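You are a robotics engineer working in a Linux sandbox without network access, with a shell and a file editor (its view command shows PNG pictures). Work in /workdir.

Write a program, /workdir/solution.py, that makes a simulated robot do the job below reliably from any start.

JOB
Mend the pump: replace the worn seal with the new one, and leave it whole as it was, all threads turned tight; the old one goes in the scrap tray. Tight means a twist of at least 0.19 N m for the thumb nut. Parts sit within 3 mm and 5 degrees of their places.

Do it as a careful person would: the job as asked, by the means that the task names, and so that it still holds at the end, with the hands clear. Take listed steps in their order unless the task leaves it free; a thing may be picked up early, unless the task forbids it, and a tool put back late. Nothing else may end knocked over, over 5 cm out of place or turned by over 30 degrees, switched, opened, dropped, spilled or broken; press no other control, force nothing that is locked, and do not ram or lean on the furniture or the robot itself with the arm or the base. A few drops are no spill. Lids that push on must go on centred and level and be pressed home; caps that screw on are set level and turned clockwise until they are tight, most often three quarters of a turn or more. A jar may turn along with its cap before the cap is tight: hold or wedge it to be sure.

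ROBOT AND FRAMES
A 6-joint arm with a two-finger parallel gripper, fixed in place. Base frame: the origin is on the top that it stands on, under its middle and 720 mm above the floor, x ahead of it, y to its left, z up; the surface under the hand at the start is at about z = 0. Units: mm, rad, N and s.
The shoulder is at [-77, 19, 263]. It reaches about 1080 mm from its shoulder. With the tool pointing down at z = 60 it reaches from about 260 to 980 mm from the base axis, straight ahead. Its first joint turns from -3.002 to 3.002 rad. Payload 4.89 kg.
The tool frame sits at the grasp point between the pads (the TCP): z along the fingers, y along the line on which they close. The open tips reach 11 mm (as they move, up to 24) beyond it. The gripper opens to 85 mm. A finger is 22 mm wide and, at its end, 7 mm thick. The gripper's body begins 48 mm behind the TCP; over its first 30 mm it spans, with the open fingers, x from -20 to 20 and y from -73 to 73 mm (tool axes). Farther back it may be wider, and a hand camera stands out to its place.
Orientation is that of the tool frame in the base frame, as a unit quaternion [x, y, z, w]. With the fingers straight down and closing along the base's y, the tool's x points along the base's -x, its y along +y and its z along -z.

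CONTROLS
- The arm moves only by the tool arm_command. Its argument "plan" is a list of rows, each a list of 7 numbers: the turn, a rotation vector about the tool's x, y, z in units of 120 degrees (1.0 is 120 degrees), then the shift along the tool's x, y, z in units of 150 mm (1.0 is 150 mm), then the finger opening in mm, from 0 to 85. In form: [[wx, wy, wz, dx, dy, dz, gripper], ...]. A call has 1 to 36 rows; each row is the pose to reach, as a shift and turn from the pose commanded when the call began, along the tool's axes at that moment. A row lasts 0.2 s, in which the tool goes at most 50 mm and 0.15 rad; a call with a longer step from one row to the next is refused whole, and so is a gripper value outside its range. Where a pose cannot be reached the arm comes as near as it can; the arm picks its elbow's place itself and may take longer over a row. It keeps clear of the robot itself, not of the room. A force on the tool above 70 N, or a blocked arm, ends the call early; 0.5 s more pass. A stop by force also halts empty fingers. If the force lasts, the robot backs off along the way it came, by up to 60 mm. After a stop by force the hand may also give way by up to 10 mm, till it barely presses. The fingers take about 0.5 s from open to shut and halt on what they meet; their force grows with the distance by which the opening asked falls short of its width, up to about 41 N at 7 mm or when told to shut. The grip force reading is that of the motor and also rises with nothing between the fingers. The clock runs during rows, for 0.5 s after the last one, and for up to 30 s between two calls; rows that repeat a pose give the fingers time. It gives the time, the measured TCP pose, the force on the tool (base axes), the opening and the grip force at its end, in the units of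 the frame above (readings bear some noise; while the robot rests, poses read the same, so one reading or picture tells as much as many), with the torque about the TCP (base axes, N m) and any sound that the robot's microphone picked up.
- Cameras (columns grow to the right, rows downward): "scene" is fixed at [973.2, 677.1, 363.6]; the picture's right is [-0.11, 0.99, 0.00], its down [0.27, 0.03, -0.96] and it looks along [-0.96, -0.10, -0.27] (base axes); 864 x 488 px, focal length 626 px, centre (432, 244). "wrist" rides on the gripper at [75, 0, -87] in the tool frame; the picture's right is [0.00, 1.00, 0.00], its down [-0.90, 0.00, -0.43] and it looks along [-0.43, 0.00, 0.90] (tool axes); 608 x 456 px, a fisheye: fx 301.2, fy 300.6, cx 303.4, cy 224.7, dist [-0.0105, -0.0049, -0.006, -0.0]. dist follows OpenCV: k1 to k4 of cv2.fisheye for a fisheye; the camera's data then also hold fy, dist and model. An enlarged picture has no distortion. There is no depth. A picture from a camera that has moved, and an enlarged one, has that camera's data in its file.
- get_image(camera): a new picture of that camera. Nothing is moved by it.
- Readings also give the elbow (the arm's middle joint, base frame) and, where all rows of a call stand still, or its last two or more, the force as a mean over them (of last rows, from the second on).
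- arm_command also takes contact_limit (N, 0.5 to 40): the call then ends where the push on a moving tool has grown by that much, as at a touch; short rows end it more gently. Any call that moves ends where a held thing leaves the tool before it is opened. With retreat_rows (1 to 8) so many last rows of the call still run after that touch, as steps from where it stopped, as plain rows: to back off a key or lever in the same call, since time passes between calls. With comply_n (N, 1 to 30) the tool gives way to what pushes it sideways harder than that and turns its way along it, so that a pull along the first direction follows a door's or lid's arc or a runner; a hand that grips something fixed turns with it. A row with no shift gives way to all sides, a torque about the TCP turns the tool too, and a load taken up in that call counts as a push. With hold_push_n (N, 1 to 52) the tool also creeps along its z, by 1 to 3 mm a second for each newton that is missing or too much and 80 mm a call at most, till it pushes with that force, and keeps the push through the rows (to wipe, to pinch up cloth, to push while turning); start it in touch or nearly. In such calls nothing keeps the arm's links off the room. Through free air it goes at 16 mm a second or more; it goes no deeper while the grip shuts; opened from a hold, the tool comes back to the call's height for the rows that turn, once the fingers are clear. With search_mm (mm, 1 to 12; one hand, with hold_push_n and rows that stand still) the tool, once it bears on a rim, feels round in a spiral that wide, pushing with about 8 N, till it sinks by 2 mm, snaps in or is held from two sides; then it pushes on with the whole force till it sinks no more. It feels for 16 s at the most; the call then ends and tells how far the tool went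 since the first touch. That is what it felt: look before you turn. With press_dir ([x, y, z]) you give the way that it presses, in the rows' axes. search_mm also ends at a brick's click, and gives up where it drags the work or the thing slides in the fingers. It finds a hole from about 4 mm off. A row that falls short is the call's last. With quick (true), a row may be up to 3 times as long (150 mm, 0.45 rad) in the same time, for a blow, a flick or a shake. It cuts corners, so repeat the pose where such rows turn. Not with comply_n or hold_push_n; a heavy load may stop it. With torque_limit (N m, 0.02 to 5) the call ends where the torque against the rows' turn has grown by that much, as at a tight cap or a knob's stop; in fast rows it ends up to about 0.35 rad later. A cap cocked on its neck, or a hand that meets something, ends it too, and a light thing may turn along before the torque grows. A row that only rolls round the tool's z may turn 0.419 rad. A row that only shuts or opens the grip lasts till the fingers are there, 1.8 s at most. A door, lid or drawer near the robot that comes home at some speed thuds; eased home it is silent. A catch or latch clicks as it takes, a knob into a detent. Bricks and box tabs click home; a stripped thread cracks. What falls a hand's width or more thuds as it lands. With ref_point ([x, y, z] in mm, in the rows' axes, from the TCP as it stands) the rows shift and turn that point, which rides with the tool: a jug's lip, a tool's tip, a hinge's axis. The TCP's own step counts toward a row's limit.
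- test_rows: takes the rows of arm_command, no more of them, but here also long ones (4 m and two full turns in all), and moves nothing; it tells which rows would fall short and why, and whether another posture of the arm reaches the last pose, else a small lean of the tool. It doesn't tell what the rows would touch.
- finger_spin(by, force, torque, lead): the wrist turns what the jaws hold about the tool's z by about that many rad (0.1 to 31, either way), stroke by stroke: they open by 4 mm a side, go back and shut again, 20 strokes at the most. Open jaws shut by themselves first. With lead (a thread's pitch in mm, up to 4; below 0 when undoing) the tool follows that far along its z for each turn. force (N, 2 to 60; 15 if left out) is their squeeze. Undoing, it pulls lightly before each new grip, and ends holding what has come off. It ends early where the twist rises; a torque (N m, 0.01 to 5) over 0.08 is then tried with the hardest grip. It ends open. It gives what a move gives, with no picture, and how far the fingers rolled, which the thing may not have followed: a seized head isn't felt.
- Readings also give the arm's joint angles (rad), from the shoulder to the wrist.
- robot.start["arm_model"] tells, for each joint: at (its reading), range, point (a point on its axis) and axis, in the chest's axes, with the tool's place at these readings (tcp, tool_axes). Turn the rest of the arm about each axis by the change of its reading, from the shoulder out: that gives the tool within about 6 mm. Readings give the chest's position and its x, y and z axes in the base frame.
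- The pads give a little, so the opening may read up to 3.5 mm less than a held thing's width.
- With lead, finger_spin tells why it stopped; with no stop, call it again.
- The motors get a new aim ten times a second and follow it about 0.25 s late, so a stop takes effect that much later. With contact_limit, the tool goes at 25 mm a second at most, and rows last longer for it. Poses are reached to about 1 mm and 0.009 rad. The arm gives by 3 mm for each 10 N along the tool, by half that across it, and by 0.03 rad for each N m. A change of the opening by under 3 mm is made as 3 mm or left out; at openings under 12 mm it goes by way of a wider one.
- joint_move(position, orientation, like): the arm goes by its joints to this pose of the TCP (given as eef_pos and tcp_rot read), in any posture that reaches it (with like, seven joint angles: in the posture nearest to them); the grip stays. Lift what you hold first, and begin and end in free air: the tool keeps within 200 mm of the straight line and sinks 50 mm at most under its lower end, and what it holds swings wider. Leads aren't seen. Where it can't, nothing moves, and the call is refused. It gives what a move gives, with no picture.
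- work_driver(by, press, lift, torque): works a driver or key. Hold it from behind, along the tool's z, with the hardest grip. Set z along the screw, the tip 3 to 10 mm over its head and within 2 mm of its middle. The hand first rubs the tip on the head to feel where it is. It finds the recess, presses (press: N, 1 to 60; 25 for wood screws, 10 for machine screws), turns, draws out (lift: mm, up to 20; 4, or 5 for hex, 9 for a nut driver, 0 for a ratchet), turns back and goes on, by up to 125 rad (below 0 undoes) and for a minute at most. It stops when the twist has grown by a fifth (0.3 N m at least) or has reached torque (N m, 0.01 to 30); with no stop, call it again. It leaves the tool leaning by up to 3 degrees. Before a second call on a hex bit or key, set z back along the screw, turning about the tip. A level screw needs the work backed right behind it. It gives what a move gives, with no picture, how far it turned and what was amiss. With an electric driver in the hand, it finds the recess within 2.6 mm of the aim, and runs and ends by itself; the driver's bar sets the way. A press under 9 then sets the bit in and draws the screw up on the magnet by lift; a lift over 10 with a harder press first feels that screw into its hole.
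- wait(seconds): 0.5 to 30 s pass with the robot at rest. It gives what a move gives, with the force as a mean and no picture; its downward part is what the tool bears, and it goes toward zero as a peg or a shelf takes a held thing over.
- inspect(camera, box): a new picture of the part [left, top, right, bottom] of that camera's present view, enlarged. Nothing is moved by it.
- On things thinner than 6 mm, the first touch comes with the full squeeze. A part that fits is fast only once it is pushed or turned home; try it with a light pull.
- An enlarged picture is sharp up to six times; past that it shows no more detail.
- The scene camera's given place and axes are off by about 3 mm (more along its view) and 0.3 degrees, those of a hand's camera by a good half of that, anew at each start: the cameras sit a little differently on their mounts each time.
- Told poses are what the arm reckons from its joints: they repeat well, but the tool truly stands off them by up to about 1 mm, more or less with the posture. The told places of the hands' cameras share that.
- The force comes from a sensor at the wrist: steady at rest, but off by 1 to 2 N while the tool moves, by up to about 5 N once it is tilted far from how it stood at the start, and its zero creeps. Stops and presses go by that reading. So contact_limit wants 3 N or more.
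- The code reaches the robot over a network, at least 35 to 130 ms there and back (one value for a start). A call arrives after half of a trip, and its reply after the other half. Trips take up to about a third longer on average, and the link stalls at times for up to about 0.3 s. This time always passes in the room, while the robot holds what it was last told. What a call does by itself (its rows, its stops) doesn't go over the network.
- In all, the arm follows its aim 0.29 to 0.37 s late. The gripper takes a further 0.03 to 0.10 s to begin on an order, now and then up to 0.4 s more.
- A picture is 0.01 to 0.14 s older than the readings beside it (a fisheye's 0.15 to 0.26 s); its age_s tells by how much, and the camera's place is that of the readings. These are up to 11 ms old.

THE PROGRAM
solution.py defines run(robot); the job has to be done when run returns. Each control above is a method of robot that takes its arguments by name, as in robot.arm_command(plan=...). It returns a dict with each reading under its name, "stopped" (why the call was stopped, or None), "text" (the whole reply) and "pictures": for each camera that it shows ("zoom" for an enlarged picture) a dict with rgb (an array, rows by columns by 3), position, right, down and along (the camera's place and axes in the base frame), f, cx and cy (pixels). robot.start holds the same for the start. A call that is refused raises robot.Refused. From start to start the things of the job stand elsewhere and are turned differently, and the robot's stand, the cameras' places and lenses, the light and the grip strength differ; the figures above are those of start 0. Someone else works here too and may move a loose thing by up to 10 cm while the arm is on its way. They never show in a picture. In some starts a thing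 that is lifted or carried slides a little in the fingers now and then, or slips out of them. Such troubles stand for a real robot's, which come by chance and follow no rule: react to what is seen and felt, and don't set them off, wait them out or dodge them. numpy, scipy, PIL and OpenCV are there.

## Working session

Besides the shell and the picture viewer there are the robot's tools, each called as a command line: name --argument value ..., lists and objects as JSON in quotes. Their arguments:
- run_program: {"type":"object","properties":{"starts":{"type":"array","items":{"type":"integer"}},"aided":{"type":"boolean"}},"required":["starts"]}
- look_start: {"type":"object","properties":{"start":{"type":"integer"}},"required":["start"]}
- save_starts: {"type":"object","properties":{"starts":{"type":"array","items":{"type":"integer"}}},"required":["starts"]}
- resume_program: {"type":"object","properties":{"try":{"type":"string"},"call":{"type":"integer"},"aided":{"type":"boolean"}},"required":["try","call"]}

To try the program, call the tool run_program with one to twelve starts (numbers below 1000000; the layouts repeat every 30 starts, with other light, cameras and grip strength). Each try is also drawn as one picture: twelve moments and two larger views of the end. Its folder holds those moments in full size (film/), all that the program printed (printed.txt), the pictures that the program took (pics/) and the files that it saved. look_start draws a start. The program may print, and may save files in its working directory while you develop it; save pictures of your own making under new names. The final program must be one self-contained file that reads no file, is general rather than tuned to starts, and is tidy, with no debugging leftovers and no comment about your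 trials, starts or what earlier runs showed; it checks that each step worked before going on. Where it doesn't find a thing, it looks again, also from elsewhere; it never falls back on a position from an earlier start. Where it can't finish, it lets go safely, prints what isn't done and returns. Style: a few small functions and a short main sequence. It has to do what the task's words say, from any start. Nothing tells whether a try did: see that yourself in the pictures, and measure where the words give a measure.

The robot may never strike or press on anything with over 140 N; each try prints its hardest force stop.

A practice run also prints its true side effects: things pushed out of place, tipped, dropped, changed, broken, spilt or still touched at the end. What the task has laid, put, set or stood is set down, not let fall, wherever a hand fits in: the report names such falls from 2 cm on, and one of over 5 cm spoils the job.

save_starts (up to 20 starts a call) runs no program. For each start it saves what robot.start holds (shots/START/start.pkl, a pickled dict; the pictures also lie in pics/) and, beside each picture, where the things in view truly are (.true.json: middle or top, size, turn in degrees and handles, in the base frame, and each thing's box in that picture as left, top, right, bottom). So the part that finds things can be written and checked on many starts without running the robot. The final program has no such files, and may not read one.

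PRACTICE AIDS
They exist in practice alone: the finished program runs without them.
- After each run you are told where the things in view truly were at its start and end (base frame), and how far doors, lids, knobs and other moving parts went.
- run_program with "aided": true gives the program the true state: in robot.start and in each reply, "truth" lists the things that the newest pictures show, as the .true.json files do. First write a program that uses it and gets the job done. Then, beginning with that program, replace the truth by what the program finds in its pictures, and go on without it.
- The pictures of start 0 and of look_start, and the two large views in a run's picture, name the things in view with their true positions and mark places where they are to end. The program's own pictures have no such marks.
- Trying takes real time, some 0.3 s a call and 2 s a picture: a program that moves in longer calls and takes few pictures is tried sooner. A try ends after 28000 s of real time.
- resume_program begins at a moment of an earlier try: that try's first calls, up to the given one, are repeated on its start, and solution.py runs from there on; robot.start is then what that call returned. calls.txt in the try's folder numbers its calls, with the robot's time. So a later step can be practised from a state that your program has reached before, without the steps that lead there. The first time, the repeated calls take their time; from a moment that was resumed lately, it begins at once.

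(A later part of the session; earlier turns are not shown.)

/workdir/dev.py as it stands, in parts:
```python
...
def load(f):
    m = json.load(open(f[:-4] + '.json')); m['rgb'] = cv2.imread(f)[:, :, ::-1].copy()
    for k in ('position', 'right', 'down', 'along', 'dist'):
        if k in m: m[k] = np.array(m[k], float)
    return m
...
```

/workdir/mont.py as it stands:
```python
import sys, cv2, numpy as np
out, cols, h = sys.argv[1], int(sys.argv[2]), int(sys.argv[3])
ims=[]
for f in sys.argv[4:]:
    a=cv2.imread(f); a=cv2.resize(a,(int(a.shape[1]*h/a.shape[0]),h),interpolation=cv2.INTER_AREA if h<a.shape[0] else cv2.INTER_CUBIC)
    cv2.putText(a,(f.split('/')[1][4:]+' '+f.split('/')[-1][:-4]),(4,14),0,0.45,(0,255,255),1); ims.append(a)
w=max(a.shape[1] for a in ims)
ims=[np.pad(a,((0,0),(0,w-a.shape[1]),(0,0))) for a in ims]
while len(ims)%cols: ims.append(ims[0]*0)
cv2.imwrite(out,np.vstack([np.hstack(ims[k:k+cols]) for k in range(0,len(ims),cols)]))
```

```bash
cd /workdir; ls; cat p1_vision.py
```

```text
aided1.py
dev.py
lib0.py
lib0b.py
lib1.py
m1.py
mont.py
p1_vision.py
pics
runs
shots
solution.py
start0
t1.py
t2.py
v
"""Replace the pump's seal: nuts off, head off, worn seal to the scrap tray,
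new seal on, head on, nuts on and tight.  Units: mm, rad, N, N m."""
from dataclasses import dataclass

import cv2
import numpy as np
from scipy import ndimage
from scipy.spatial.transform import Rotation as Rot

X, Y, Z = np.eye(3)
STUD_X = 28.0           # the studs stand this far to either side of the plunger
BODY_TOP, HEAD_TOP, STUD_TOP = 50.0, 74.0, 84.0


class Trouble(Exception):
    """A step could not be done."""


@dataclass
class Pose:
    p: np.ndarray
    R: Rot

    def at(self, points):
        return self.p + self.R.apply(points)

    def __mul__(self, other):
        return Pose(self.at(other.p), self.R * other.R)

    def inv(self):
        return Pose(-self.R.inv().apply(self.p), self.R.inv())

    @property
    def yaw(self):
        x = self.R.apply(X)
        return np.arctan2(x[1], x[0])

    @property
    def tilt(self):
        return np.arccos(np.clip(self.R.apply(Z)[2], -1, 1))


def level(p, yaw=0.0):
    return Pose(np.array(p, float), Rot.from_rotvec(yaw * Z))


def wrap(angle):
    return (angle + np.pi) % (2 * np.pi) - np.pi


def heading(angle):
    return np.array([np.cos(angle), np.sin(angle), 0.0])


def apart(a, b):
    """Level distance."""
    return np.linalg.norm((np.asarray(a) - b)[..., :2], axis=-1)


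def grid(xs, ys, z=0.0):
    x, y = np.meshgrid(xs, ys)
    return np.stack([x, y, np.full(x.shape, float(z))], -1)


# ---------------------------------------------------------------- shapes
# An edge model has a row per point: place, tangent, and the normals of the two faces that meet there.

def circle(radius, z, face, rim=False, x=0.0, n=48):
    out = np.array([heading(a) for a in np.arange(n) * 2 * np.pi / n])
    flat = np.tile(face * Z, (n, 1))
    return np.stack([radius * out + [x, 0, z], np.cross(Z, out), flat, out if rim else flat], 1)


def outline(corners, z, face=1, rim=False, step=2.0):
    rows = []
    for a, b in zip(corners, np.roll(corners, -1, 0)):
        length = np.hypot(*(b - a))
        along = np.append(b - a, 0) / length
        side = np.cross(along, Z) if rim else face * Z
        rows += [[np.append(a, z) + s * along, along, face * Z, side] for s in np.arange(step / 2, length, step)]
    return np.array(rows)


def rectangle(x, y):
    return np.array([[-x, -y], [x, -y], [x, y], [-x, y]], float)


@dataclass
class Kind:
    name: str
    edges: np.ndarray   # about the part's middle, z up
    colour: str
    radius: float       # half the width at which it is gripped
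    half: float         # half its height
    grip: float         # the TCP's height over its middle
    opening: float


ARROW = np.array([[-2.6, -13], [2.6, -13], [2.6, 2.7], [7, 2.7], [0, 13], [-7, 2.7], [-2.6, 2.7]])
SEAL_EDGES = np.concatenate([circle(5.1, 5.5, 1), circle(6.65, 5.5, 1), circle(9.25, 5.5, 1), circle(11, 4.8, 1, True),
                             circle(5.1, -5.5, -1), circle(11, -5.2, -1, True)])
NUT_EDGES = np.concatenate([circle(3.3, 7.5, 1), circle(11.55, 7.5, 1, True, n=72), circle(12.2, -2.3, -1, True),
                            circle(7, -7.5, -1), circle(3.3, -7.5, -1)])
HEAD_EDGES = np.concatenate([outline(rectangle(38, 18), 12, 1, True), outline(ARROW, 12, step=1),
                             circle(3.6, 12, 1, x=-STUD_X, n=24), circle(3.6, 12, 1, x=STUD_X, n=24)])
NUT_TOPS = np.concatenate([circle(r, 89, 1, x=x) for r in (3.3, 11.55) for x in (-STUD_X, STUD_X)])

NEW_SEAL = Kind("new seal", SEAL_EDGES, "yellow", 11.0, 5.5, 20.0, 36)
WORN_SEAL = Kind("worn seal", SEAL_EDGES, "brown", 11.0, 5.5, 20.0, 36)
NUT = Kind("thumb nut", NUT_EDGES, "yellow", 12.4, 7.5, 19.5, 38)
HEAD = Kind("pump head", HEAD_EDGES, "red", 38.0, 12.0, 8.0, 85)


# ---------------------------------------------------------------- pictures

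class View:
    """A picture with its camera."""

    def __init__(self, picture, shift=(0, 0, 0)):
        self.cam = picture
        self.eye = picture["position"] + shift
        self.axes = np.array([picture[k] for k in ("right", "down", "along")])
        self.rgb = picture["rgb"].astype(np.float32) / 255
        self.lab = cv2.cvtColor(self.rgb, cv2.COLOR_RGB2Lab)

    def project(self, points):
        x, y, z = np.moveaxis((points - self.eye) @ self.axes.T, -1, 0)
        if "dist" in self.cam:
            r = np.hypot(x, y) + 1e-9
            t = np.arctan2(r, z)
            scale = t * np.polyval([*self.cam["dist"][::-1], 1], t * t) / r
        else:
            scale = 1 / np.maximum(z, 1e-3)
        c = self.cam
        return np.stack([c["cx"] - .5 + c["f"] * x * scale, c["cy"] - .5 + c.get("fy", c["f"]) * y * scale], -1)

    def pixels_per_mm(self, point):
        return self.cam["f"] / np.linalg.norm(point - self.eye)

    def sample(self, image, points):
        """The image's values where these points show; 0 outside of it."""
        return pick_pixels(image, self.project(points))

    def mask(self, colour):
        """Where the picture has this colour, with its cast taken out."""
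        lab = cv2.GaussianBlur(self.lab, (0, 0), 0.8)
        grey = (np.hypot(lab[..., 1], lab[..., 2]) < 18) & (lab[..., 0] > 25)
        cast = np.median(lab[grey], 0) if grey.any() else np.zeros(3)
        a, b = lab[..., 1] - 0.6 * cast[1], lab[..., 2] - 0.6 * cast[2]
        hue, chroma = np.degrees(np.arctan2(b, a)), np.hypot(a, b)
        low, high, least = {"yellow": (62, 115, 19), "red": (5, 45, 28), "brown": (30, 80, 10),
                            "blue": (-135, -70, 11)}[colour]
        return ((hue > low) & (hue < high) & (chroma > least)).astype(np.float32)


def pick_pixels(image, uv):
    flat = uv.reshape(-1, 2).astype(np.float32)
    rows = np.pad(flat, ((0, -len(flat) % 1024), (0, 0))).reshape(-1, 1024, 2)
    values = cv2.remap(image, rows, None, cv2.INTER_LINEAR)
    return values.reshape(-1, *image.shape[2:])[:len(flat)].reshape(*uv.shape[:-1], *image.shape[2:])


def seen_edges(view, edges, pose):
    """The model's points that face the camera, and their edges' normals in the picture."""
    sight = pose.inv().at(view.eye) - edges[:, 0]
    sight /= np.linalg.norm(sight, axis=1, keepdims=True)
    edges = edges[np.einsum("nkj,nj->nk", edges[:, 2:], sight).max(1) > 0.15]
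    along = view.project(pose.at(edges[:, 0] + 0.1 * edges[:, 1])) - view.project(pose.at(edges[:, 0]))
    along /= np.linalg.norm(along, axis=1, keepdims=True) + 1e-9
    return edges[:, 0], along[:, ::-1] * [1, -1]


def slopes(view, blur):
    """Colour gradients across columns and rows, per blur width."""
    lab = cv2.GaussianBlur(view.lab, (0, 0), blur)
    return [cv2.Sobel(lab, -1, dx, 1 - dx, scale=blur / 8) for dx in (1, 0)]


def edge_strength(gradients, uv, normals):
    """The change across an edge at these pixels, less the change along it."""
    gx, gy = (pick_pixels(g, uv) for g in gradients)
    nx, ny = normals[..., :1], normals[..., 1:]
    return np.linalg.norm(gx * nx + gy * ny, axis=-1) - np.linalg.norm(gy * nx - gx * ny, axis=-1)


def match_edges(view, gradients, edges, pose, reach):
    """For each visible model point the picture's edge within reach (mm): points, normals, pixels, weights."""
    points, normals = seen_edges(view, edges, pose)
    uv = view.project(pose.at(points))
    offsets = np.linspace(-1, 1, 21) * max(reach * view.pixels_per_mm(pose.p), 1.5)
    strength = edge_strength(gradients, uv[:, None] + offsets[:, None] * normals[:, None], normals[:, None])
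    inner = strength[:, 1:-1]
    peaks = np.where((inner >= strength[:, :-2]) & (inner > strength[:, 2:]), np.maximum(inner, 0), 0)
    best = 1 + np.argmax(peaks * (1 - 0.5 * np.linspace(-1, 1, 19) ** 2), 1)
    before, top, after = (strength[np.arange(len(uv)), best + k] for k in (-1, 0, 1))
    found = peaks.max(1) > 0
    fine = np.where(found, 0.5 * (after - before) / np.maximum(2 * top - before - after, 1e-6), 0)
    shift = offsets[best] + fine * (offsets[1] - offsets[0])
    return points, normals, uv + shift[:, None] * normals, found * np.clip((top - 0.6) / 1.5, 0, 1)


def fit_edges(views, edges, pose, freedom, reaches=(1.5, 1, .6, .6, .35, .35), mounts=None):
    """Refine a model's pose on the pictures' edges.

    freedom: how far the pose may be off, in shift and turn about the base axes.  With mounts (the tool's
    turn for each view) the camera's offset on the tool is found too.  Gives the pose, the share of
    the edges that were found in place, and that offset."""
    sigma = np.append(np.maximum(freedom, 1e-6), [2.0 if mounts else 1e-6] * 3)
    mounts = mounts or [Rot.identity()] * len(views)
    gradients = [slopes(v, max(0.9, 0.1 * v.pixels_per_mm(pose.p))) for v in views]

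    def placed(x, mount=None):
        offset = 0 if mount is None else mount.apply(x[6:])
        return Pose(pose.p + x[:3] - offset, Rot.from_rotvec(x[3:6]) * pose.R)

    def misses(x):
        return np.concatenate([((v.project(placed(x, m).at(points)) - uv) * normals).sum(1) / v.pixels_per_mm(pose.p)
                               for v, m, (points, normals, uv, _) in zip(views, mounts, matches)])

    x = np.zeros(9)
    for reach in reaches:
        matches = [match_edges(v, g, edges, placed(x, m), reach) for v, g, m in zip(views, gradients, mounts)]
        clear = np.concatenate([m[3] for m in matches])
        miss = misses(x)
        jacobian = np.stack([misses(x + 1e-4 * e) - miss for e in np.eye(9)], 1) / 1e-4
        step = np.zeros(9)
        for _ in range(4):
            weight = clear / (1 + ((miss + jacobian @ step) / (reach / 3)) ** 2) / 0.3 ** 2
            step = -np.linalg.solve(jacobian.T * weight @ jacobian + np.diag(sigma ** -2),
                                    jacobian.T * weight @ miss + x / sigma ** 2)
        x += step
    return placed(x), float(np.mean(clear * (np.abs(misses(x)) < 0.25))) if len(clear) else 0.0, x[6:]


def best_guesses(view, edges, poses, reach, keep):
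    """Slide each guessed pose across the picture; the few whose edges match best."""
    scale = view.pixels_per_mm(poses[0].p)
    gradients = slopes(view, max(1.0, 0.3 * scale))
    steps = np.arange(-reach, reach + 0.1, 0.6)
    shifts = grid(steps, steps).reshape(-1, 3)
    ranked = []
    for pose in poses:
        points, normals = (a[::3] for a in seen_edges(view, edges, pose))
        if len(points) < 8:
            continue
        slide = view.project(pose.p + shifts) - view.project(pose.p)
        strength = edge_strength(gradients, view.project(pose.at(points)) + slide[:, None], normals[None])
        score = (np.clip(strength / 4, 0, 1) - 0.25).sum(1)
        ranked.append((score.max(), Pose(pose.p + shifts[score.argmax()], pose.R)))
    return [pose for _, pose in sorted(ranked, key=lambda r: -r[0])[:keep]]


def fit_part(view, edges, poses, reach, freedom, keep=3):
    """The best fit that any of these guesses leads to, and its share of matched edges."""
    fits = [fit_edges([view], edges, pose, freedom, (.8, .6, .6, .35, .35))[:2]
            for pose in best_guesses(view, edges, poses, reach, keep)]
    return max(fits, key=lambda f: (f[1] - 0.4) * len(seen_edges(view, edges, f[0])[0]))
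```

```bash
cd /workdir; cat lib1.py; cat aided1.py | sed -n 1,400p; cat dev.py; cat t1.py; cat t2.py
```

```text
import numpy as np, cv2
from scipy.spatial.transform import Rotation as Rot
Z = np.array([0, 0, 1.])
ROLL = "joints allow a turn about the tool's z of"
def down(yaw):
    c, s = np.cos(yaw), np.sin(yaw)
    return Rot.from_matrix(np.array([[c, s, 0], [s, -c, 0], [0, 0, -1]]))
def wrap(a): return (a + np.pi) % (2*np.pi) - np.pi
class Arm:
    def __init__(self, robot):
        self.r = robot
        self.g = min(85, robot.start['gripper_width'])
        self.sync(robot.start)
    def sync(self, res):
        self.last = res
        self.p = np.array(res['eef_pos'], float)
        self.R = Rot.from_quat(res['tcp_rot'])
        x = self.R.apply([1, 0, 0]); self.yaw = np.arctan2(x[1], x[0])
        self.q = res['joint angles']
        return res
    def send(self, rows, **kw):
        return self.sync(self.r.arm_command(plan=[[*map(float, np.r_[np.array(w)/np.radians(120), np.array(d)/150]), float(g)] for w, d, g in rows], **kw))
    def move(self, p=None, yaw=None, g=None, step=40, hold=0, **kw):
        p = self.p if p is None else np.array(p, float)
        g = self.g = self.g if g is None else g
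        dq1 = wrap(np.arctan2(p[1], p[0]) - np.arctan2(self.p[1], self.p[0]))
        if yaw is None: turn = 0
        else:
            turn = wrap(self.q[6] + dq1 - (yaw - self.yaw)) - (self.q[6] + dq1)
        lean = (self.R.inv() * down(self.yaw)).as_rotvec()
        d = self.R.inv().apply(p - self.p)
        n = int(max(1, np.ceil(np.linalg.norm(d) / step), np.ceil(abs(turn) / 0.14)))
        if n + hold > 36:
            self.move((self.p + p) / 2, self.yaw - turn/2, g, step)
            return self.move(p, yaw, g, step, hold, **kw)
        rows = [((Rot.from_rotvec(lean*k/n) * Rot.from_rotvec([0, 0, turn*k/n])).as_rotvec() if abs(turn) < 3 else np.array([0,0,turn*k/n]), d*k/n, g) for k in range(1, n+1)]
        return self.send(rows + rows[-1:]*hold, **kw)
    def grip(self, g):
        self.g = g
        return self.send([((0,0,0),(0,0,0),g)])
    def roll(self, ang, dz=0, step=0.4, **kw):
        n = int(np.ceil(abs(ang)/step))
        return self.send([((0,0,ang*k/n),(0,0,dz*k/n),self.g) for k in range(1,n+1)], **kw)
def truth(res, name):
    return [x for x in res['truth'] if x['name'] == name]
def brief(r): 
    return ' | '.join(l[:60] if l.startswith('stopped in') else l for l in r['text'].split('\n') if not l.startswith(('chest','elbow','joint', 'mean'))).replace('gripper_','').replace('ft_','').replace('eef_','')
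def tr(r, *names):
    return [(x['centre'], x['yaw'], x['tilt']) for n in names for x in truth(r, n)]
c = np.array([162.6, 615.2, 0]); yaw = np.radians(-45)
f = np.array([np.cos(yaw), np.sin(yaw), 0]); u = np.array([1,1,0])/2**.5
import numpy as np, cv2
from scipy.spatial.transform import Rotation as Rot
Z = np.array([0, 0, 1.])
ROLL = "joints allow a turn about the tool's z of"
def down(yaw):
    c, s = np.cos(yaw), np.sin(yaw)
    return Rot.from_matrix(np.array([[c, s, 0], [s, -c, 0], [0, 0, -1]]))
def wrap(a): return (a + np.pi) % (2*np.pi) - np.pi
class Arm:
    def __init__(self, robot):
        self.r = robot
        self.g = min(85, robot.start['gripper_width'])
        self.sync(robot.start)
    def sync(self, res):
        self.last = res
        self.p = np.array(res['eef_pos'], float)
        self.R = Rot.from_quat(res['tcp_rot'])
        x = self.R.apply([1, 0, 0]); self.yaw = np.arctan2(x[1], x[0])
        self.q = res['joint angles']
        return res
    def send(self, rows, **kw):
        return self.sync(self.r.arm_command(plan=[[*map(float, np.r_[np.array(w)/np.radians(120), np.array(d)/150]), float(g)] for w, d, g in rows], **kw))
    def move(self, p=None, yaw=None, g=None, step=40, hold=0, **kw):
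        p = self.p if p is None else np.array(p, float)
        g = self.g = self.g if g is None else g
        dq1 = wrap(np.arctan2(p[1], p[0]) - np.arctan2(self.p[1], self.p[0]))
        if yaw is None: turn = 0
        else:
            turn = wrap(self.q[6] + dq1 - (yaw - self.yaw)) - (self.q[6] + dq1)
        lean = (self.R.inv() * down(self.yaw)).as_rotvec()
        d = self.R.inv().apply(p - self.p)
        n = int(max(1, np.ceil(np.linalg.norm(d) / step), np.ceil(abs(turn) / 0.14)))
        if n + hold > 36:
            self.move((self.p + p) / 2, self.yaw - turn/2, g, step)
            return self.move(p, yaw, g, step, hold, **kw)
        rows = [((Rot.from_rotvec(lean*k/n) * Rot.from_rotvec([0, 0, turn*k/n])).as_rotvec() if abs(turn) < 3 else np.array([0,0,turn*k/n]), d*k/n, g) for k in range(1, n+1)]
        return self.send(rows + rows[-1:]*hold, **kw)
    def grip(self, g):
        self.g = g
        return self.send([((0,0,0),(0,0,0),g)])
    def roll(self, ang, dz=0, step=0.4, **kw):
        n = int(np.ceil(abs(ang)/step))
        return self.send([((0,0,ang*k/n),(0,0,dz*k/n),self.g) for k in range(1,n+1)], **kw)
def truth(res, name):
    return [x for x in res['truth'] if x['name'] == name]
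def brief(r): 
    return ' | '.join(l[:60] if l.startswith('stopped in') else l for l in r['text'].split('\n') if not l.startswith(('chest','elbow','joint', 'mean'))).replace('gripper_','').replace('ft_','').replace('eef_','')
def tr(r, *names):
    return [(x['centre'], x['yaw'], x['tilt']) for n in names for x in truth(r, n)]
c = np.array([162.6, 615.2, 0]); yaw = np.radians(-45)
f = np.array([np.cos(yaw), np.sin(yaw), 0]); u = np.array([1,1,0])/2**.5
import json
LOG = []
def project(pic, P):
    d = np.asarray(P, float) - pic['position']
    x, y, z = d @ pic['right'], d @ pic['down'], d @ pic['along']
    if 'dist' in pic:
        r = np.hypot(x, y) + 1e-9; t = np.arctan2(r, z); k = pic['dist']
        s = t*(1 + k[0]*t**2 + k[1]*t**4 + k[2]*t**6 + k[3]*t**8)/r
        return np.stack([pic['cx'] + pic['f']*x*s, pic['cy'] + pic['fy']*y*s], -1)
    return np.stack([pic['cx'] + pic['f']*x/z, pic['cy'] + pic['f']*y/z], -1)
class Job(Arm):
    def __init__(self, robot):
        super().__init__(robot); self.k = 0
        w = robot.start['pictures']['wrist']; self.cam = {k: v for k, v in w.items() if k != 'rgb'}
        self.mount = {k: self.R.inv().apply(w[k]) for k in ('right', 'down', 'along')}
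        self.mount['position'] = self.R.inv().apply(w['position'] - self.p)
        self.known = {}
    def shot(self, tag, P=None, size=None):
        if P is None: r = self.r.get_image(camera='wrist' if tag != 'scene' else 'scene')
        else:
            cam = dict(self.cam, **{k: self.R.apply(v) for k, v in self.mount.items()}); cam['position'] = cam['position'] + self.p
            uv = project(cam, P); h = max(51, 301*size/2/np.linalg.norm(P - cam['position']))
            r = self.r.inspect(camera='wrist', box=[int(v) for v in (max(0,uv[0]-h), max(0,uv[1]-h), min(608,uv[0]+h), min(456,uv[1]+h))])
        pic = list(r['pictures'].values())[0]
        self.k += 1; name = f'd{self.k:02d}_{tag}'
        cv2.imwrite(name + '.png', pic['rgb'][:, :, ::-1])
        json.dump(dict({k: (v.tolist() if hasattr(v, 'tolist') else v) for k, v in pic.items() if k != 'rgb'}, tcp=self.p.tolist(), quat=self.R.as_quat().tolist(), truth=r['truth'], width=self.last['gripper_width']), open(name + '.json', 'w'))
        self.T = r
        return r
    def where(self, name, near=None):
        for k in range(2):
            t = truth(self.T, name)
            if t and (near is None or min(np.linalg.norm(np.array(x['centre'][:2]) - near[:2]) for x in t) < 40 or k):
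                return t[0] if near is None else min(t, key=lambda x: np.linalg.norm(np.array(x['centre'][:2]) - near[:2]))
            self.T = self.r.get_image(camera='scene')
        raise RuntimeError('lost ' + name)
    def held(self, tag, name):
        self.shot(tag, self.p - (20 if name != 'pump head' else 5)*Z, 45 if name != 'pump head' else 100)
        t = self.where(name, self.p); off = np.array(t['centre']) - self.p
        print(f'  held {tag}: off(tool) {self.R.inv().apply(off).round(1)} tilt {t["tilt"]} width {self.last["gripper_width"]} clock {self.last["clock"]}')
        if self.last['gripper_width'] < 15: raise RuntimeError('dropped ' + name + str(t))
        return off
    def go(self, *a, **k):
        r = self.move(*a, **k)
        if (r['stopped'] and 'contact_limit' not in k) or 'out of reach' in r['text'] or 'sound' in r['text']: print('  !!', brief(r))
        return r
    def set_down(self, q, z, yaw, g):
        self.go([q[0], q[1], self.p[2]], yaw); self.go([q[0], q[1], z + 8])
        self.go([q[0], q[1], z - 10], step=2, contact_limit=4); self.grip(g); self.go([q[0], q[1], 130])
    def pick(self, name, near, yaw, g, dz):
        for k in range(3):
            self.go([near[0], near[1], 130], yaw, 85, hold=1); self.shot('over_' + name.replace(' ', ''))
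            t = self.where(name, near); p = np.array(t['centre'], float)
            self.go(p + 70*Z, yaw, 85 if name == 'pump head' else 60, hold=1); self.shot('near_' + name.replace(' ', ''), p + 6*Z, 60 if name != 'pump head' else 120)
            t = self.where(name, near); near = np.array(t['centre'], float)
            if np.linalg.norm(near - p) < 3: break
            print('  MOVED', name, p, t); self.go([*self.p[:2], 130])
        self.go(p + 70*Z, g=g); self.go(p + dz*Z); self.grip(0); self.go([p[0], p[1], 135], hold=1)
def run(robot):
    a = Job(robot)
    a.T = robot.start
    head = a.where('pump head'); c = np.array(head['centre'], float)*[1,1,0]
    yaw = np.radians(head['yaw']) - np.pi/2
    f = np.array([np.cos(yaw), np.sin(yaw), 0]); u = np.cross(Z, f)
    s0 = np.array(a.where('new seal')['centre'], float)
    a.go([*a.p[:2], 330]); a.go(c + 75*f + 330*Z, yaw, 85); a.go(c + 75*f + 290*Z, hold=1); a.shot('survey')
    tray = np.array([x for x in robot.start['truth'] if x['name'] == 'scrap'][0]['top'], float)
    a.go(c + 135*Z, yaw + np.pi, hold=1); a.shot('pump_back', c + 80*Z, 120)
    a.go(c + 135*Z, yaw, hold=1); a.shot('pump_front', c + 80*Z, 120)
    spots = [c + 135*f + k*u for k in (0, -100, 100, -170, 170)]
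    spots = [q for q in spots if np.linalg.norm((q - s0)[:2]) > 75][:3]
    studs = [c - 28*u, c + 28*u]
    for n, q in zip(studs, spots[1:]):
        a.go(n + 135*Z, yaw, 38); a.roll(2.8 - a.q[6]); z = 101.5
        for k in range(14):
            a.go(n + z*Z); a.grip(0)
            r = a.roll(-2.8 - a.q[6], -5.6/6.283); z += 0.89
            print('undo', k, r['ft_torque'][2], r['ft_force'], r['gripper_width'], r['grip_force'], r['stopped'])
            if k >= 6:
                r = a.move(a.p + 8*Z, step=1, contact_limit=5)
                if not r['stopped']: break
            a.grip(34); a.roll(2.8 - a.q[6])
        a.go(n + 135*Z, hold=1); a.held('nut_off', 'thumb nut')
        a.go([*q[:2], 135], yaw, hold=1); off = a.held('nut_carried', 'thumb nut')
        a.set_down(q, 7.5 - off[2], yaw, 42)
    a.go(c + 135*Z, yaw, 85, hold=1); a.shot('head_on', c + 80*Z, 120)
    a.go(c + 72*Z); a.grip(0); a.go(c + 100*Z, step=5); a.go(c + 125*Z, hold=1); a.held('head_off', 'pump head')
    a.go([*spots[0][:2], 125], hold=1); off = a.held('head_carried', 'pump head')
    a.set_down(spots[0], 12 - off[2], yaw, 85)
    a.go(c + 125*Z, yaw - np.pi/2, 60, hold=1); a.shot('worn_on', c + 60*Z, 90)
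    a.go(c + 125*Z, g=38); a.go(c + 76*Z); a.grip(0); a.go(c + 125*Z, hold=1); a.held('worn_off', 'worn seal')
    a.go([*tray[:2], 125], yaw, hold=1); a.shot('tray'); off = a.held('worn_carried', 'worn seal')
    a.set_down(tray, 9.5 - off[2], yaw, 36); a.shot('tray_after')
    a.pick('new seal', s0, yaw, 36, 20); a.held('seal_up', 'new seal')
    a.go(c + 125*Z, yaw - np.pi/2, hold=1); off = a.held('seal_carried', 'new seal'); a.shot('plunger', c + 68*Z, 60)
    a.go(c - off + 80*Z); a.go(c - off + 80*Z); r = a.go(c - off + 50*Z, step=2, contact_limit=4); print('seal at', r['eef_pos'][2] + off[2])
    a.grip(38); a.go(c + 125*Z, g=60, hold=1); a.shot('seal_on', c + 60*Z, 90)
    a.pick('pump head', spots[0], yaw, 85, 10); a.held('head_up', 'pump head')
    a.go(c + 125*Z, hold=1); off = a.held('head_back', 'pump head')
    a.go(c - off + 103*Z); a.go(c - off + 103*Z); r = a.go(c - off + 56*Z, step=2, contact_limit=5); print('head at', r['eef_pos'][2] + off[2])
    a.grip(85); a.go(c + 135*Z, hold=1); a.shot('head_on', c + 80*Z, 120)
    for n, q in zip(studs, spots[1:]):
        a.pick('thumb nut', q, yaw, 40, 19.5); a.held('nut_up', 'thumb nut')
        a.go(n + 135*Z); a.roll(-2.8 - a.q[6]); a.go(n + 135*Z, hold=1); off = a.held('nut_back', 'thumb nut')
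        a.go(n - off + 97*Z); a.go(n - off + 97*Z); r = a.go(n - off + 80*Z, step=1, contact_limit=4); print('nut at', r['eef_pos'][2] + off[2])
        z = 107
        for k in range(10):
            r = a.roll(2.8 - a.q[6], 5.6/6.283, torque_limit=0.1); z -= 0.89
            print('do', k, r['ft_torque'][2], r['ft_force'], r['stopped'] is not None)
            if r['stopped']: break
            a.grip(34); a.roll(-2.8 - a.q[6]); a.go(n + max(z, 101.5)*Z); a.grip(0)
        a.grip(34); a.go(n + 101.5*Z, yaw); a.go(n + 101.5*Z, yaw); a.grip(0); tq = []
        for k in range(14):
            r = a.roll(0.05); tq.append((r['ft_torque'][2], a.where('thumb nut', n) and min(truth(r, 'thumb nut'), key=lambda x: np.linalg.norm(np.array(x['centre'][:2]) - n[:2]))['yaw']))
            if r['ft_torque'][2] > 0.33: break
        print('tight', tq)
        a.grip(38); a.go(n + 135*Z)
    a.go(c + 135*Z, yaw, 85, hold=1); a.shot('pump_end', c + 80*Z, 120)
    a.go(c + 75*f + 290*Z, hold=1); a.shot('survey')
import json, glob, cv2, numpy as np
from scipy.spatial.transform import Rotation as Rot
def load(f):
    m = json.load(open(f[:-4] + '.json')); m['rgb'] = cv2.imread(f)[:, :, ::-1].copy()
    for k in ('position', 'right', 'down', 'along', 'dist'):
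        if k in m: m[k] = np.array(m[k], float)
    return m
def tr(m, name, near=None):
    t = [x for x in m['truth'] if x['name'] == name]
    if near is not None: t.sort(key=lambda x: np.linalg.norm(np.array(x['centre'][:2]) - near[:2]))
    return t[0] if t else None
from dev import *
from p1_vision import *
import time, sys
np.set_printoptions(precision=2, suppress=True, linewidth=200)
for d in sorted(glob.glob('runs/012_start*')):
    ms = [load(d + '/d02_pump_back.png'), load(d + '/d03_pump_front.png')]
    t = tr(ms[0], 'pump head'); g = level([*t['centre'][:2], 0], np.radians(t['yaw']))
    vs = [View(m) for m in ms]
    t0 = time.time()
    # per-view fit
    single = [fit_part(v, NUT_TOPS, [g], 5, [3, 3, 2, 0, 0, .03]) for v in vs]
    Rs = [Rot.from_quat(m['quat']) for m in ms]
    pump, q, off = fit_edges(vs, NUT_TOPS, g, [3, 3, 0, 0, 0, .03], (3, 3, 2, 1.5, 1, .6, .6, .35, .35), Rs)
    print(d, 'pump', pump.p, round(np.degrees(pump.yaw), 2), 'q %.2f' % q, 'cam', off, [(s[0].p, round(s[1], 2)) for s in single], '%.2fs' % (time.time() - t0))
    out = []
    for f in sorted(glob.glob(d + '/d*.png')):
        tag = f.split('/')[-1][4:-4]
        m = load(f); tool = Pose(np.array(m['tcp']), Rot.from_quat(m['quat'])); v = View(m, tool.R.apply(off))
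        kind = NUT if 'nut' in tag else HEAD if 'head' in tag else WORN_SEAL if 'worn' in tag else NEW_SEAL
        if tag.split('_')[-1] in ('off', 'carried', 'up', 'back') and 'pump' not in tag:
            gs = [level(tool.p - (kind.grip + dz)*Z, tool.yaw + np.pi/2) for dz in (-3, 0, 3)]
            p, q = fit_part(v, kind.edges, gs, 5, [3, 3, 4, .15, .15, .05 if kind is HEAD else 0])
            h = tool.inv() * p
            out.append(f'{tag}: {h.p} t{np.degrees(p.tilt):.1f} q{q:.2f}')
        elif tag.startswith('near') or tag.endswith('_on'):
            t = tr(m, kind.name, tool.p); gs = [level(t['centre'], np.radians(t['yaw']))]
            p, q = fit_part(v, kind.edges, gs, 5, [3, 3, 4, .15, .15, .05 if kind is HEAD else 0])
            out.append(f'{tag}: {p.p - (gs[0].p if tag.startswith("near") else pump.p)} t{np.degrees(p.tilt):.1f} q{q:.2f}')
    if d[-1] in '49':
        for k in range(0, len(out), 4): print('    ', ' | '.join(out[k:k+4]))
from dev import *
np.set_printoptions(precision=2, suppress=True, linewidth=200)
for f in sorted(glob.glob('runs/012_start4/d*.png'))[:14]:
    m = load(f); R = Rot.from_quat(m['quat'])
    print(f[-16:], R.inv().apply(m['position'] - m['tcp']), R.inv().apply(m['right'])*1000, R.inv().apply(m['along'])*1000, m['cx'], m['cy'], m['f'], np.round(np.degrees(np.arctan2(*R.apply([1,0,0])[1::-1]))))
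```

```bash
cd /workdir; cat > t2.py <<'E'
from dev import *
import pickle
np.set_printoptions(precision=2, suppress=True, linewidth=200)
for s in (4, 13, 28):
  st = pickle.load(open(f'shots/{s}/start.pkl','rb'))
  R0 = Rot.from_quat(st['tcp_rot']); w = st['pictures']['wrist']
  print(s, 'start mount', R0.inv().apply(w['position'] - np.array(st['eef_pos'])), R0.inv().apply(w['along']), st['joint angles'])
  for f in sorted(glob.glob(f'runs/012_start{s}/d*.png'))[:22]:
    m = load(f); R = Rot.from_quat(m['quat'])
    A = Rot.from_matrix(np.array([m['right'], m['down'], m['along']]).T); A0 = Rot.from_matrix(np.array([w['right'], w['down'], w['along']]).T)
    d = (A * (R * R0.inv() * A0).inv()).as_rotvec()*1000
    print(f'{f.split("/")[-1][:16]:17}', np.array(m['tcp']), m['position'] - m['tcp'] - R.apply([75,0,-87]), d, np.round(np.degrees(np.arctan2(*R.apply([1,0,0])[1::-1]))))
E
python3 t2.py; cat runs/012_start4/d02_pump_back.json | head -c 1500
```

```text
4 start mount [ 75.4   0.5 -87.1] [-0.43  0.    0.9 ] [-0.953, 0.119, 0.0, 1.81, 1.929, 1.571, -0.953]
d01_survey.png    [ 632.4 -286.1  290.4] [-0.42  0.4   0.34] [ 0.35 -0.92 -0.37] -135.0
d02_pump_back.pn  [ 686.9 -232.3  134.9] [-0.26  0.51  0.49] [-0.9   1.22  0.51] 45.0
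d03_pump_front.p  [ 686.1 -233.1  134.7] [-0.37  0.75  0.55] [-0.85 -0.74 -0.57] -135.0
d04_nut_off.png   [ 665.9 -213.7  134.9] [-0.18  0.43  0.44] [-0.46  1.05  0.63] -51.0
d05_nut_carried.  [ 661.8 -398.9  135.3] [-0.63  0.74  0.27] [-1.07 -1.59  1.3 ] -135.0
d06_nut_off.png   [ 706.4 -252.6  135. ] [-0.55  0.17  0.28] [-0.04 -1.7   0.04] -52.0
d07_nut_carried.  [ 470.  -208.3  133.6] [-0.63  0.67  0.2 ] [ 0.32 -1.51  0.55] -135.0
d08_head_on.png   [ 686.2 -232.1  134.9] [-0.04  0.42  0.5 ] [-0.95  0.94  0.89] -135.0
d09_head_off.png  [ 686.6 -233.3  125.4] [-0.38  0.76  0.54] [-0.75  0.24  0.54] -135.0
d10_head_carried  [ 519.5 -257.2  124.4] [-0.47  0.36  0.64] [-1.41  0.04  0.66] -135.0
d11_worn_on.png   [ 687.  -233.2  124.4] [-0.58  0.74  0.39] [-1.1   0.91  0.03] 135.0
d12_worn_off.png  [ 686.3 -233.4  125.3] [-0.64  0.61  0.25] [-1.03  0.06  0.15] 135.0
d13_tray.png      [ 826.2 -403.2  125.3] [-0.61  0.53  0.52] [-0.04 -0.27  0.13] -135.0
d14_worn_carried  [ 826.2 -403.2  125.3] [-0.61  0.63  0.52] [-0.14 -0.4  -0.1 ] -135.0
d15_tray_after.p  [ 826.8 -403.1  130.3] [-0.4   0.49  0.7 ] [-0.7   0.15 -0.53] -135.0
d16_over_newseal  [ 565.8 -354.9  129.9] [-0.5   0.29  0.2 ] [ 0.61  1.38 -0.43] -135.0
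d17_near_newseal  [ 566.1 -355.4   76.1] [-0.53  0.48  0.32] [-0.35 -0.68 -0.5 ] -135.0
d18_seal_up.png   [ 565.9 -354.3  134.5] [-0.92  0.47  0.35] [ 0.01 -0.04 -0.02] -135.0
d19_seal_carried  [ 685.7 -232.8  124.8] [-0.51  0.47  0.72] [ 0.91 -0.15  0.85] 135.0
d20_plunger.png   [ 685.7 -232.8  124.8] [-0.61  0.47  0.72] [ 0.92 -0.21  1.  ] 135.0
d21_seal_on.png   [ 686.  -231.9  125.4] [-0.57  0.73  0.18] [ 0.18 -1.14  1.41] 135.0
d22_over_pumphea  [ 519.6 -258.9  129.4] [-0.23  0.52  0.54] [-0.85  0.41 -1.02] -135.0
13 start mount [ 74.8   0.8 -87.2] [-0.43 -0.    0.9 ] [1.651, 0.387, 0.0, 1.428, 1.817, 1.571, 1.651]
d01_survey.png    [285.2 633.2 289.7] [0.47 0.58 0.27] [-1.57 -0.38  0.17] -45.0
d02_pump_back.pn  [232.7 686.1 134.7] [0.32 0.62 0.3 ] [ 0.23  0.13 -0.41] 135.0
d03_pump_front.p  [233.  686.2 135.1] [0.04 0.54 0.42] [-0.68 -2.76 -0.58] -45.0
d04_nut_off.png   [213.2 666.6 134.9] [0.11 0.69 0.42] [-0.05 -2.75  0.04] 46.0
d05_nut_carried.  [258.5 519.7 135.6] [0.38 0.79 0.42] [-1.49  0.17  1.36] -45.0
d06_nut_off.png   [253.  705.4 135. ] [0.19 0.75 0.26] [ 0.68 -1.39  0.27] 45.0
d07_nut_carried.  [208.6 471.  134.1] [0.19 0.32 0.28] [-0.73 -0.66  0.45] -45.0
d08_head_on.png   [232.7 686.2 134.7] [0.55 0.67 0.47] [ 1.02 -0.38  0.62] -45.0
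d09_head_off.png  [232.8 685.3 125.1] [0.42 0.76 0.42] [-2.05 -1.13  0.25] -45.0
d10_head_carried  [329.1 591.6 124.8] [0.31 0.03 0.32] [-1.04  1.05  0.91] -45.0
d11_worn_on.png   [233.6 686.4 125.2] [0.37 0.43 0.44] [-0.04  0.77  0.9 ] -135.0
d12_worn_off.png  [232.3 686.1 125.3] [0.27 0.53 0.44] [ 0.17  1.05 -0.78] -135.0
d13_tray.png      [325.9 767.3 125.5] [0.47 0.96 0.34] [ 0.05 -2.31 -0.38] -45.0
d14_worn_carried  [325.9 767.3 125.5] [0.47 0.96 0.34] [-0.01 -2.3  -0.56] -45.0
d15_tray_after.p  [325.7 768.4 130.1] [-0.07  0.43  0.54] [-0.99 -1.69 -0.35] -45.0
d16_over_newseal  [413.8 618.9 130.4] [0.01 0.38 0.4 ] [-1.77 -0.41  0.3 ] -45.0
d17_near_newseal  [412.4 619.2  76. ] [0.33 0.33 0.44] [-0.41 -1.7   0.44] -45.0
d18_seal_up.png   [413.3 619.1 135.7] [0.53 0.73 0.24] [-0.95 -1.49  0.42] -45.0
d19_seal_carried  [233.3 686.4 125. ] [0.09 0.2  0.13] [ 0.28 -1.97  0.39] -135.0
d20_plunger.png   [233.3 686.4 125. ] [0.19 0.2  0.13] [ 0.3  -2.    0.54] -135.0
d21_seal_on.png   [232.4 685.9 125.2] [0.14 0.58 0.61] [ 0.29  0.76 -1.14] -135.0
d22_over_pumphea  [328.6 590.8 129.4] [0.36 0.77 0.3 ] [-1.6   1.17 -0.07] -45.0
28 start mount [ 75.7    0.48 -87.6 ] [-0.43 -0.    0.9 ] [1.347, 0.25, 0.0, 1.714, 1.965, 1.569, 1.344]
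d01_survey.png    [391.6 668.1 290.5] [-0.74  0.32  0.46] [-4.12 -0.6   1.4 ] -45.0
d02_pump_back.pn  [339.5 721.8 134.9] [-0.6   0.13  0.49] [-0.24 -2.44  0.6 ] 135.0
d03_pump_front.p  [339.2 721.3 134.8] [-0.74 -0.35  0.2 ] [-1.87  0.56 -0.59] -45.0
d04_nut_off.png   [319.4 700.7 135.1] [-0.84  0.39  0.93] [-0.9  -2.54 -0.47] 40.0
d05_nut_carried.  [314.5 505.  133.9] [-0.71  0.14  0.31] [-2.02 -0.15  1.07] -45.0
d06_nut_off.png   [358.3 740.7 135.2] [-0.44 -0.02  0.42] [-2.89 -1.8   0.83] 39.0
d07_nut_carried.  [555.3 744.9 134.6] [-0.79  0.26  0.72] [-3.12 -1.59  0.47] -45.0
d08_head_on.png   [338.3 721.7 135.4] [-0.21  0.23  0.5 ] [-3.98  0.94  2.08] -45.0
d09_head_off.png  [339.1 720.7 124.5] [-0.84  0.14  0.19] [-2.88 -0.76  0.5 ] -45.0
d10_head_carried  [363.4 555.  123.1] [-0.97  0.18  0.72] [-3.22  0.07  1.23] -45.0
d11_worn_on.png   [339.2 721.4 124.5] [-0.53  0.03  0.44] [-0.83  0.92  0.55] -135.0
d12_worn_off.png  [339.7 720.8 124.8] [-0.99  0.03  0.5 ] [-0.82 -0.15  0.57] -135.0
d13_tray.png      [466.  826.3 125.1] [-0.77  0.3   0.96] [-4.07  0.16  1.82] -68.0
d14_worn_carried  [466.  826.3 125.1] [-0.77  0.3   1.16] [-3.97  0.04  1.71] -68.0
d15_tray_after.p  [483.1 832.6  71.7] [-0.95  0.35  0.61] [-3.4  -0.22  0.24] -66.0
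d16_over_newseal  [485.1 637.5 129.3] [-0.42  0.29  0.78] [-2.91 -1.58  1.91] -45.0
d17_near_newseal  [486.2 637.   75.7] [-0.66  0.15  0.64] [-4.13 -0.93  1.94] -45.0
d18_seal_up.png   [485.5 637.1 135.1] [-0.71 -0.07  0.4 ] [-1.95 -2.1   2.09] -45.0
d19_seal_carried  [339.3 721.2 125.9] [-0.7   0.16  0.26] [-1.4   0.12  0.3 ] -135.0
d20_plunger.png   [339.3 721.2 125.9] [-0.7   0.16  0.26] [-1.42  0.1   0.43] -135.0
d21_seal_on.png   [337.9 720.1 124.9] [-0.57  0.24  0.94] [-2.51  1.12  1.19] -135.0
d22_over_pumphea  [363.3 555.3 130.9] [-0.63  0.16  0.44] [-3.91 -1.57  0.06] -45.0
{"position": [739.3, -179.4, 223.0], "right": [0.7047, -0.7095, 0.0013], "down": [-0.6428, -0.6377, 0.4244], "along": [-0.3003, -0.2999, -0.9055], "f": 728.9, "cx": 309.5, "cy": 257.9, "age_s": 0.22, "tcp": [686.9, -232.3, 134.9], "quat": [0.9246288360185558, 0.3808471205654808, 0.003998394966566727, -0.0009995987416416819], "truth": [{"name": "new seal", "centre": [566.0, -355.0, 6.0], "size": [22.0, 22.0, 11.0], "yaw": -165.0, "tilt": 0, "foot_top_z": [0.0, 11.0]}, {"name": "pump head", "centre": [686.0, -233.0, 62.0], "size": [76.0, 52.0, 24.0], "yaw": -45.0, "tilt": 0, "foot_top_z": [50.0, 74.0]}, {"name": "thumb nut", "centre": [666.0, -214.0, 82.0], "size": [25.0, 25.0, 15.0], "yaw": -45.0, "tilt": 0, "foot_top_z": [74.0, 89.0]}, {"name": "thumb nut", "centre": [706.0, -253.0, 82.0], "size": [25.0, 25.0, 15.0], "yaw": -45.0, "tilt": 0, "foot_top_z": [74.0, 89.0]}, {"name": "scrap", "top": [827.0, -403.0, 4.0], "size": [114.0, 84.0], "yaw": -48.0}, {"name": "leaflet", "centre": [723.0, -31.0, 133.0], "size": [420.0, 193.0, 265.0], "yaw": -38.0, "tilt": 0, "foot_top_z": [0.0, 265.0]}, {"name": "seal rest", "centre": [516.0, -120.0, 7.0], "size": [70.0, 60.0, 14.0], "yaw": -41.0, "tilt":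 0, "foot_top_z": [0.0, 14.0]}, {"name": "scrap tray", "centre": [827.0, -403.0, 11.0], "size": [120.0, 90.0, 22.0], "yaw": -48.0, "tilt": 0, "foot_top_z": [0.0, 22.0]}], "width": 85.2}
```

```bash
cd /workdir
ls shots/0 shots/0/pics; python3 - <<'E'
import pickle, cv2, numpy as np
ims=[]
for s in (0,1,6,13,21,28):
    st = pickle.load(open(f'shots/{s}/start.pkl','rb'))
    ims.append(st['pictures']['scene']['rgb'][:,:,::-1])
cv2.imwrite('v/a.png', np.vstack([np.hstack(ims[i:i+2]) for i in (0,2,4)]))
E
python3 mont.py v/b.png 3 456 runs/012_start*/d01_survey.png
```

```text
shots/0:
pics
start.pkl

shots/0/pics:
000_scene.json
000_scene.png
000_scene.true.json
000_wrist.json
000_wrist.png
000_wrist.true.json
```

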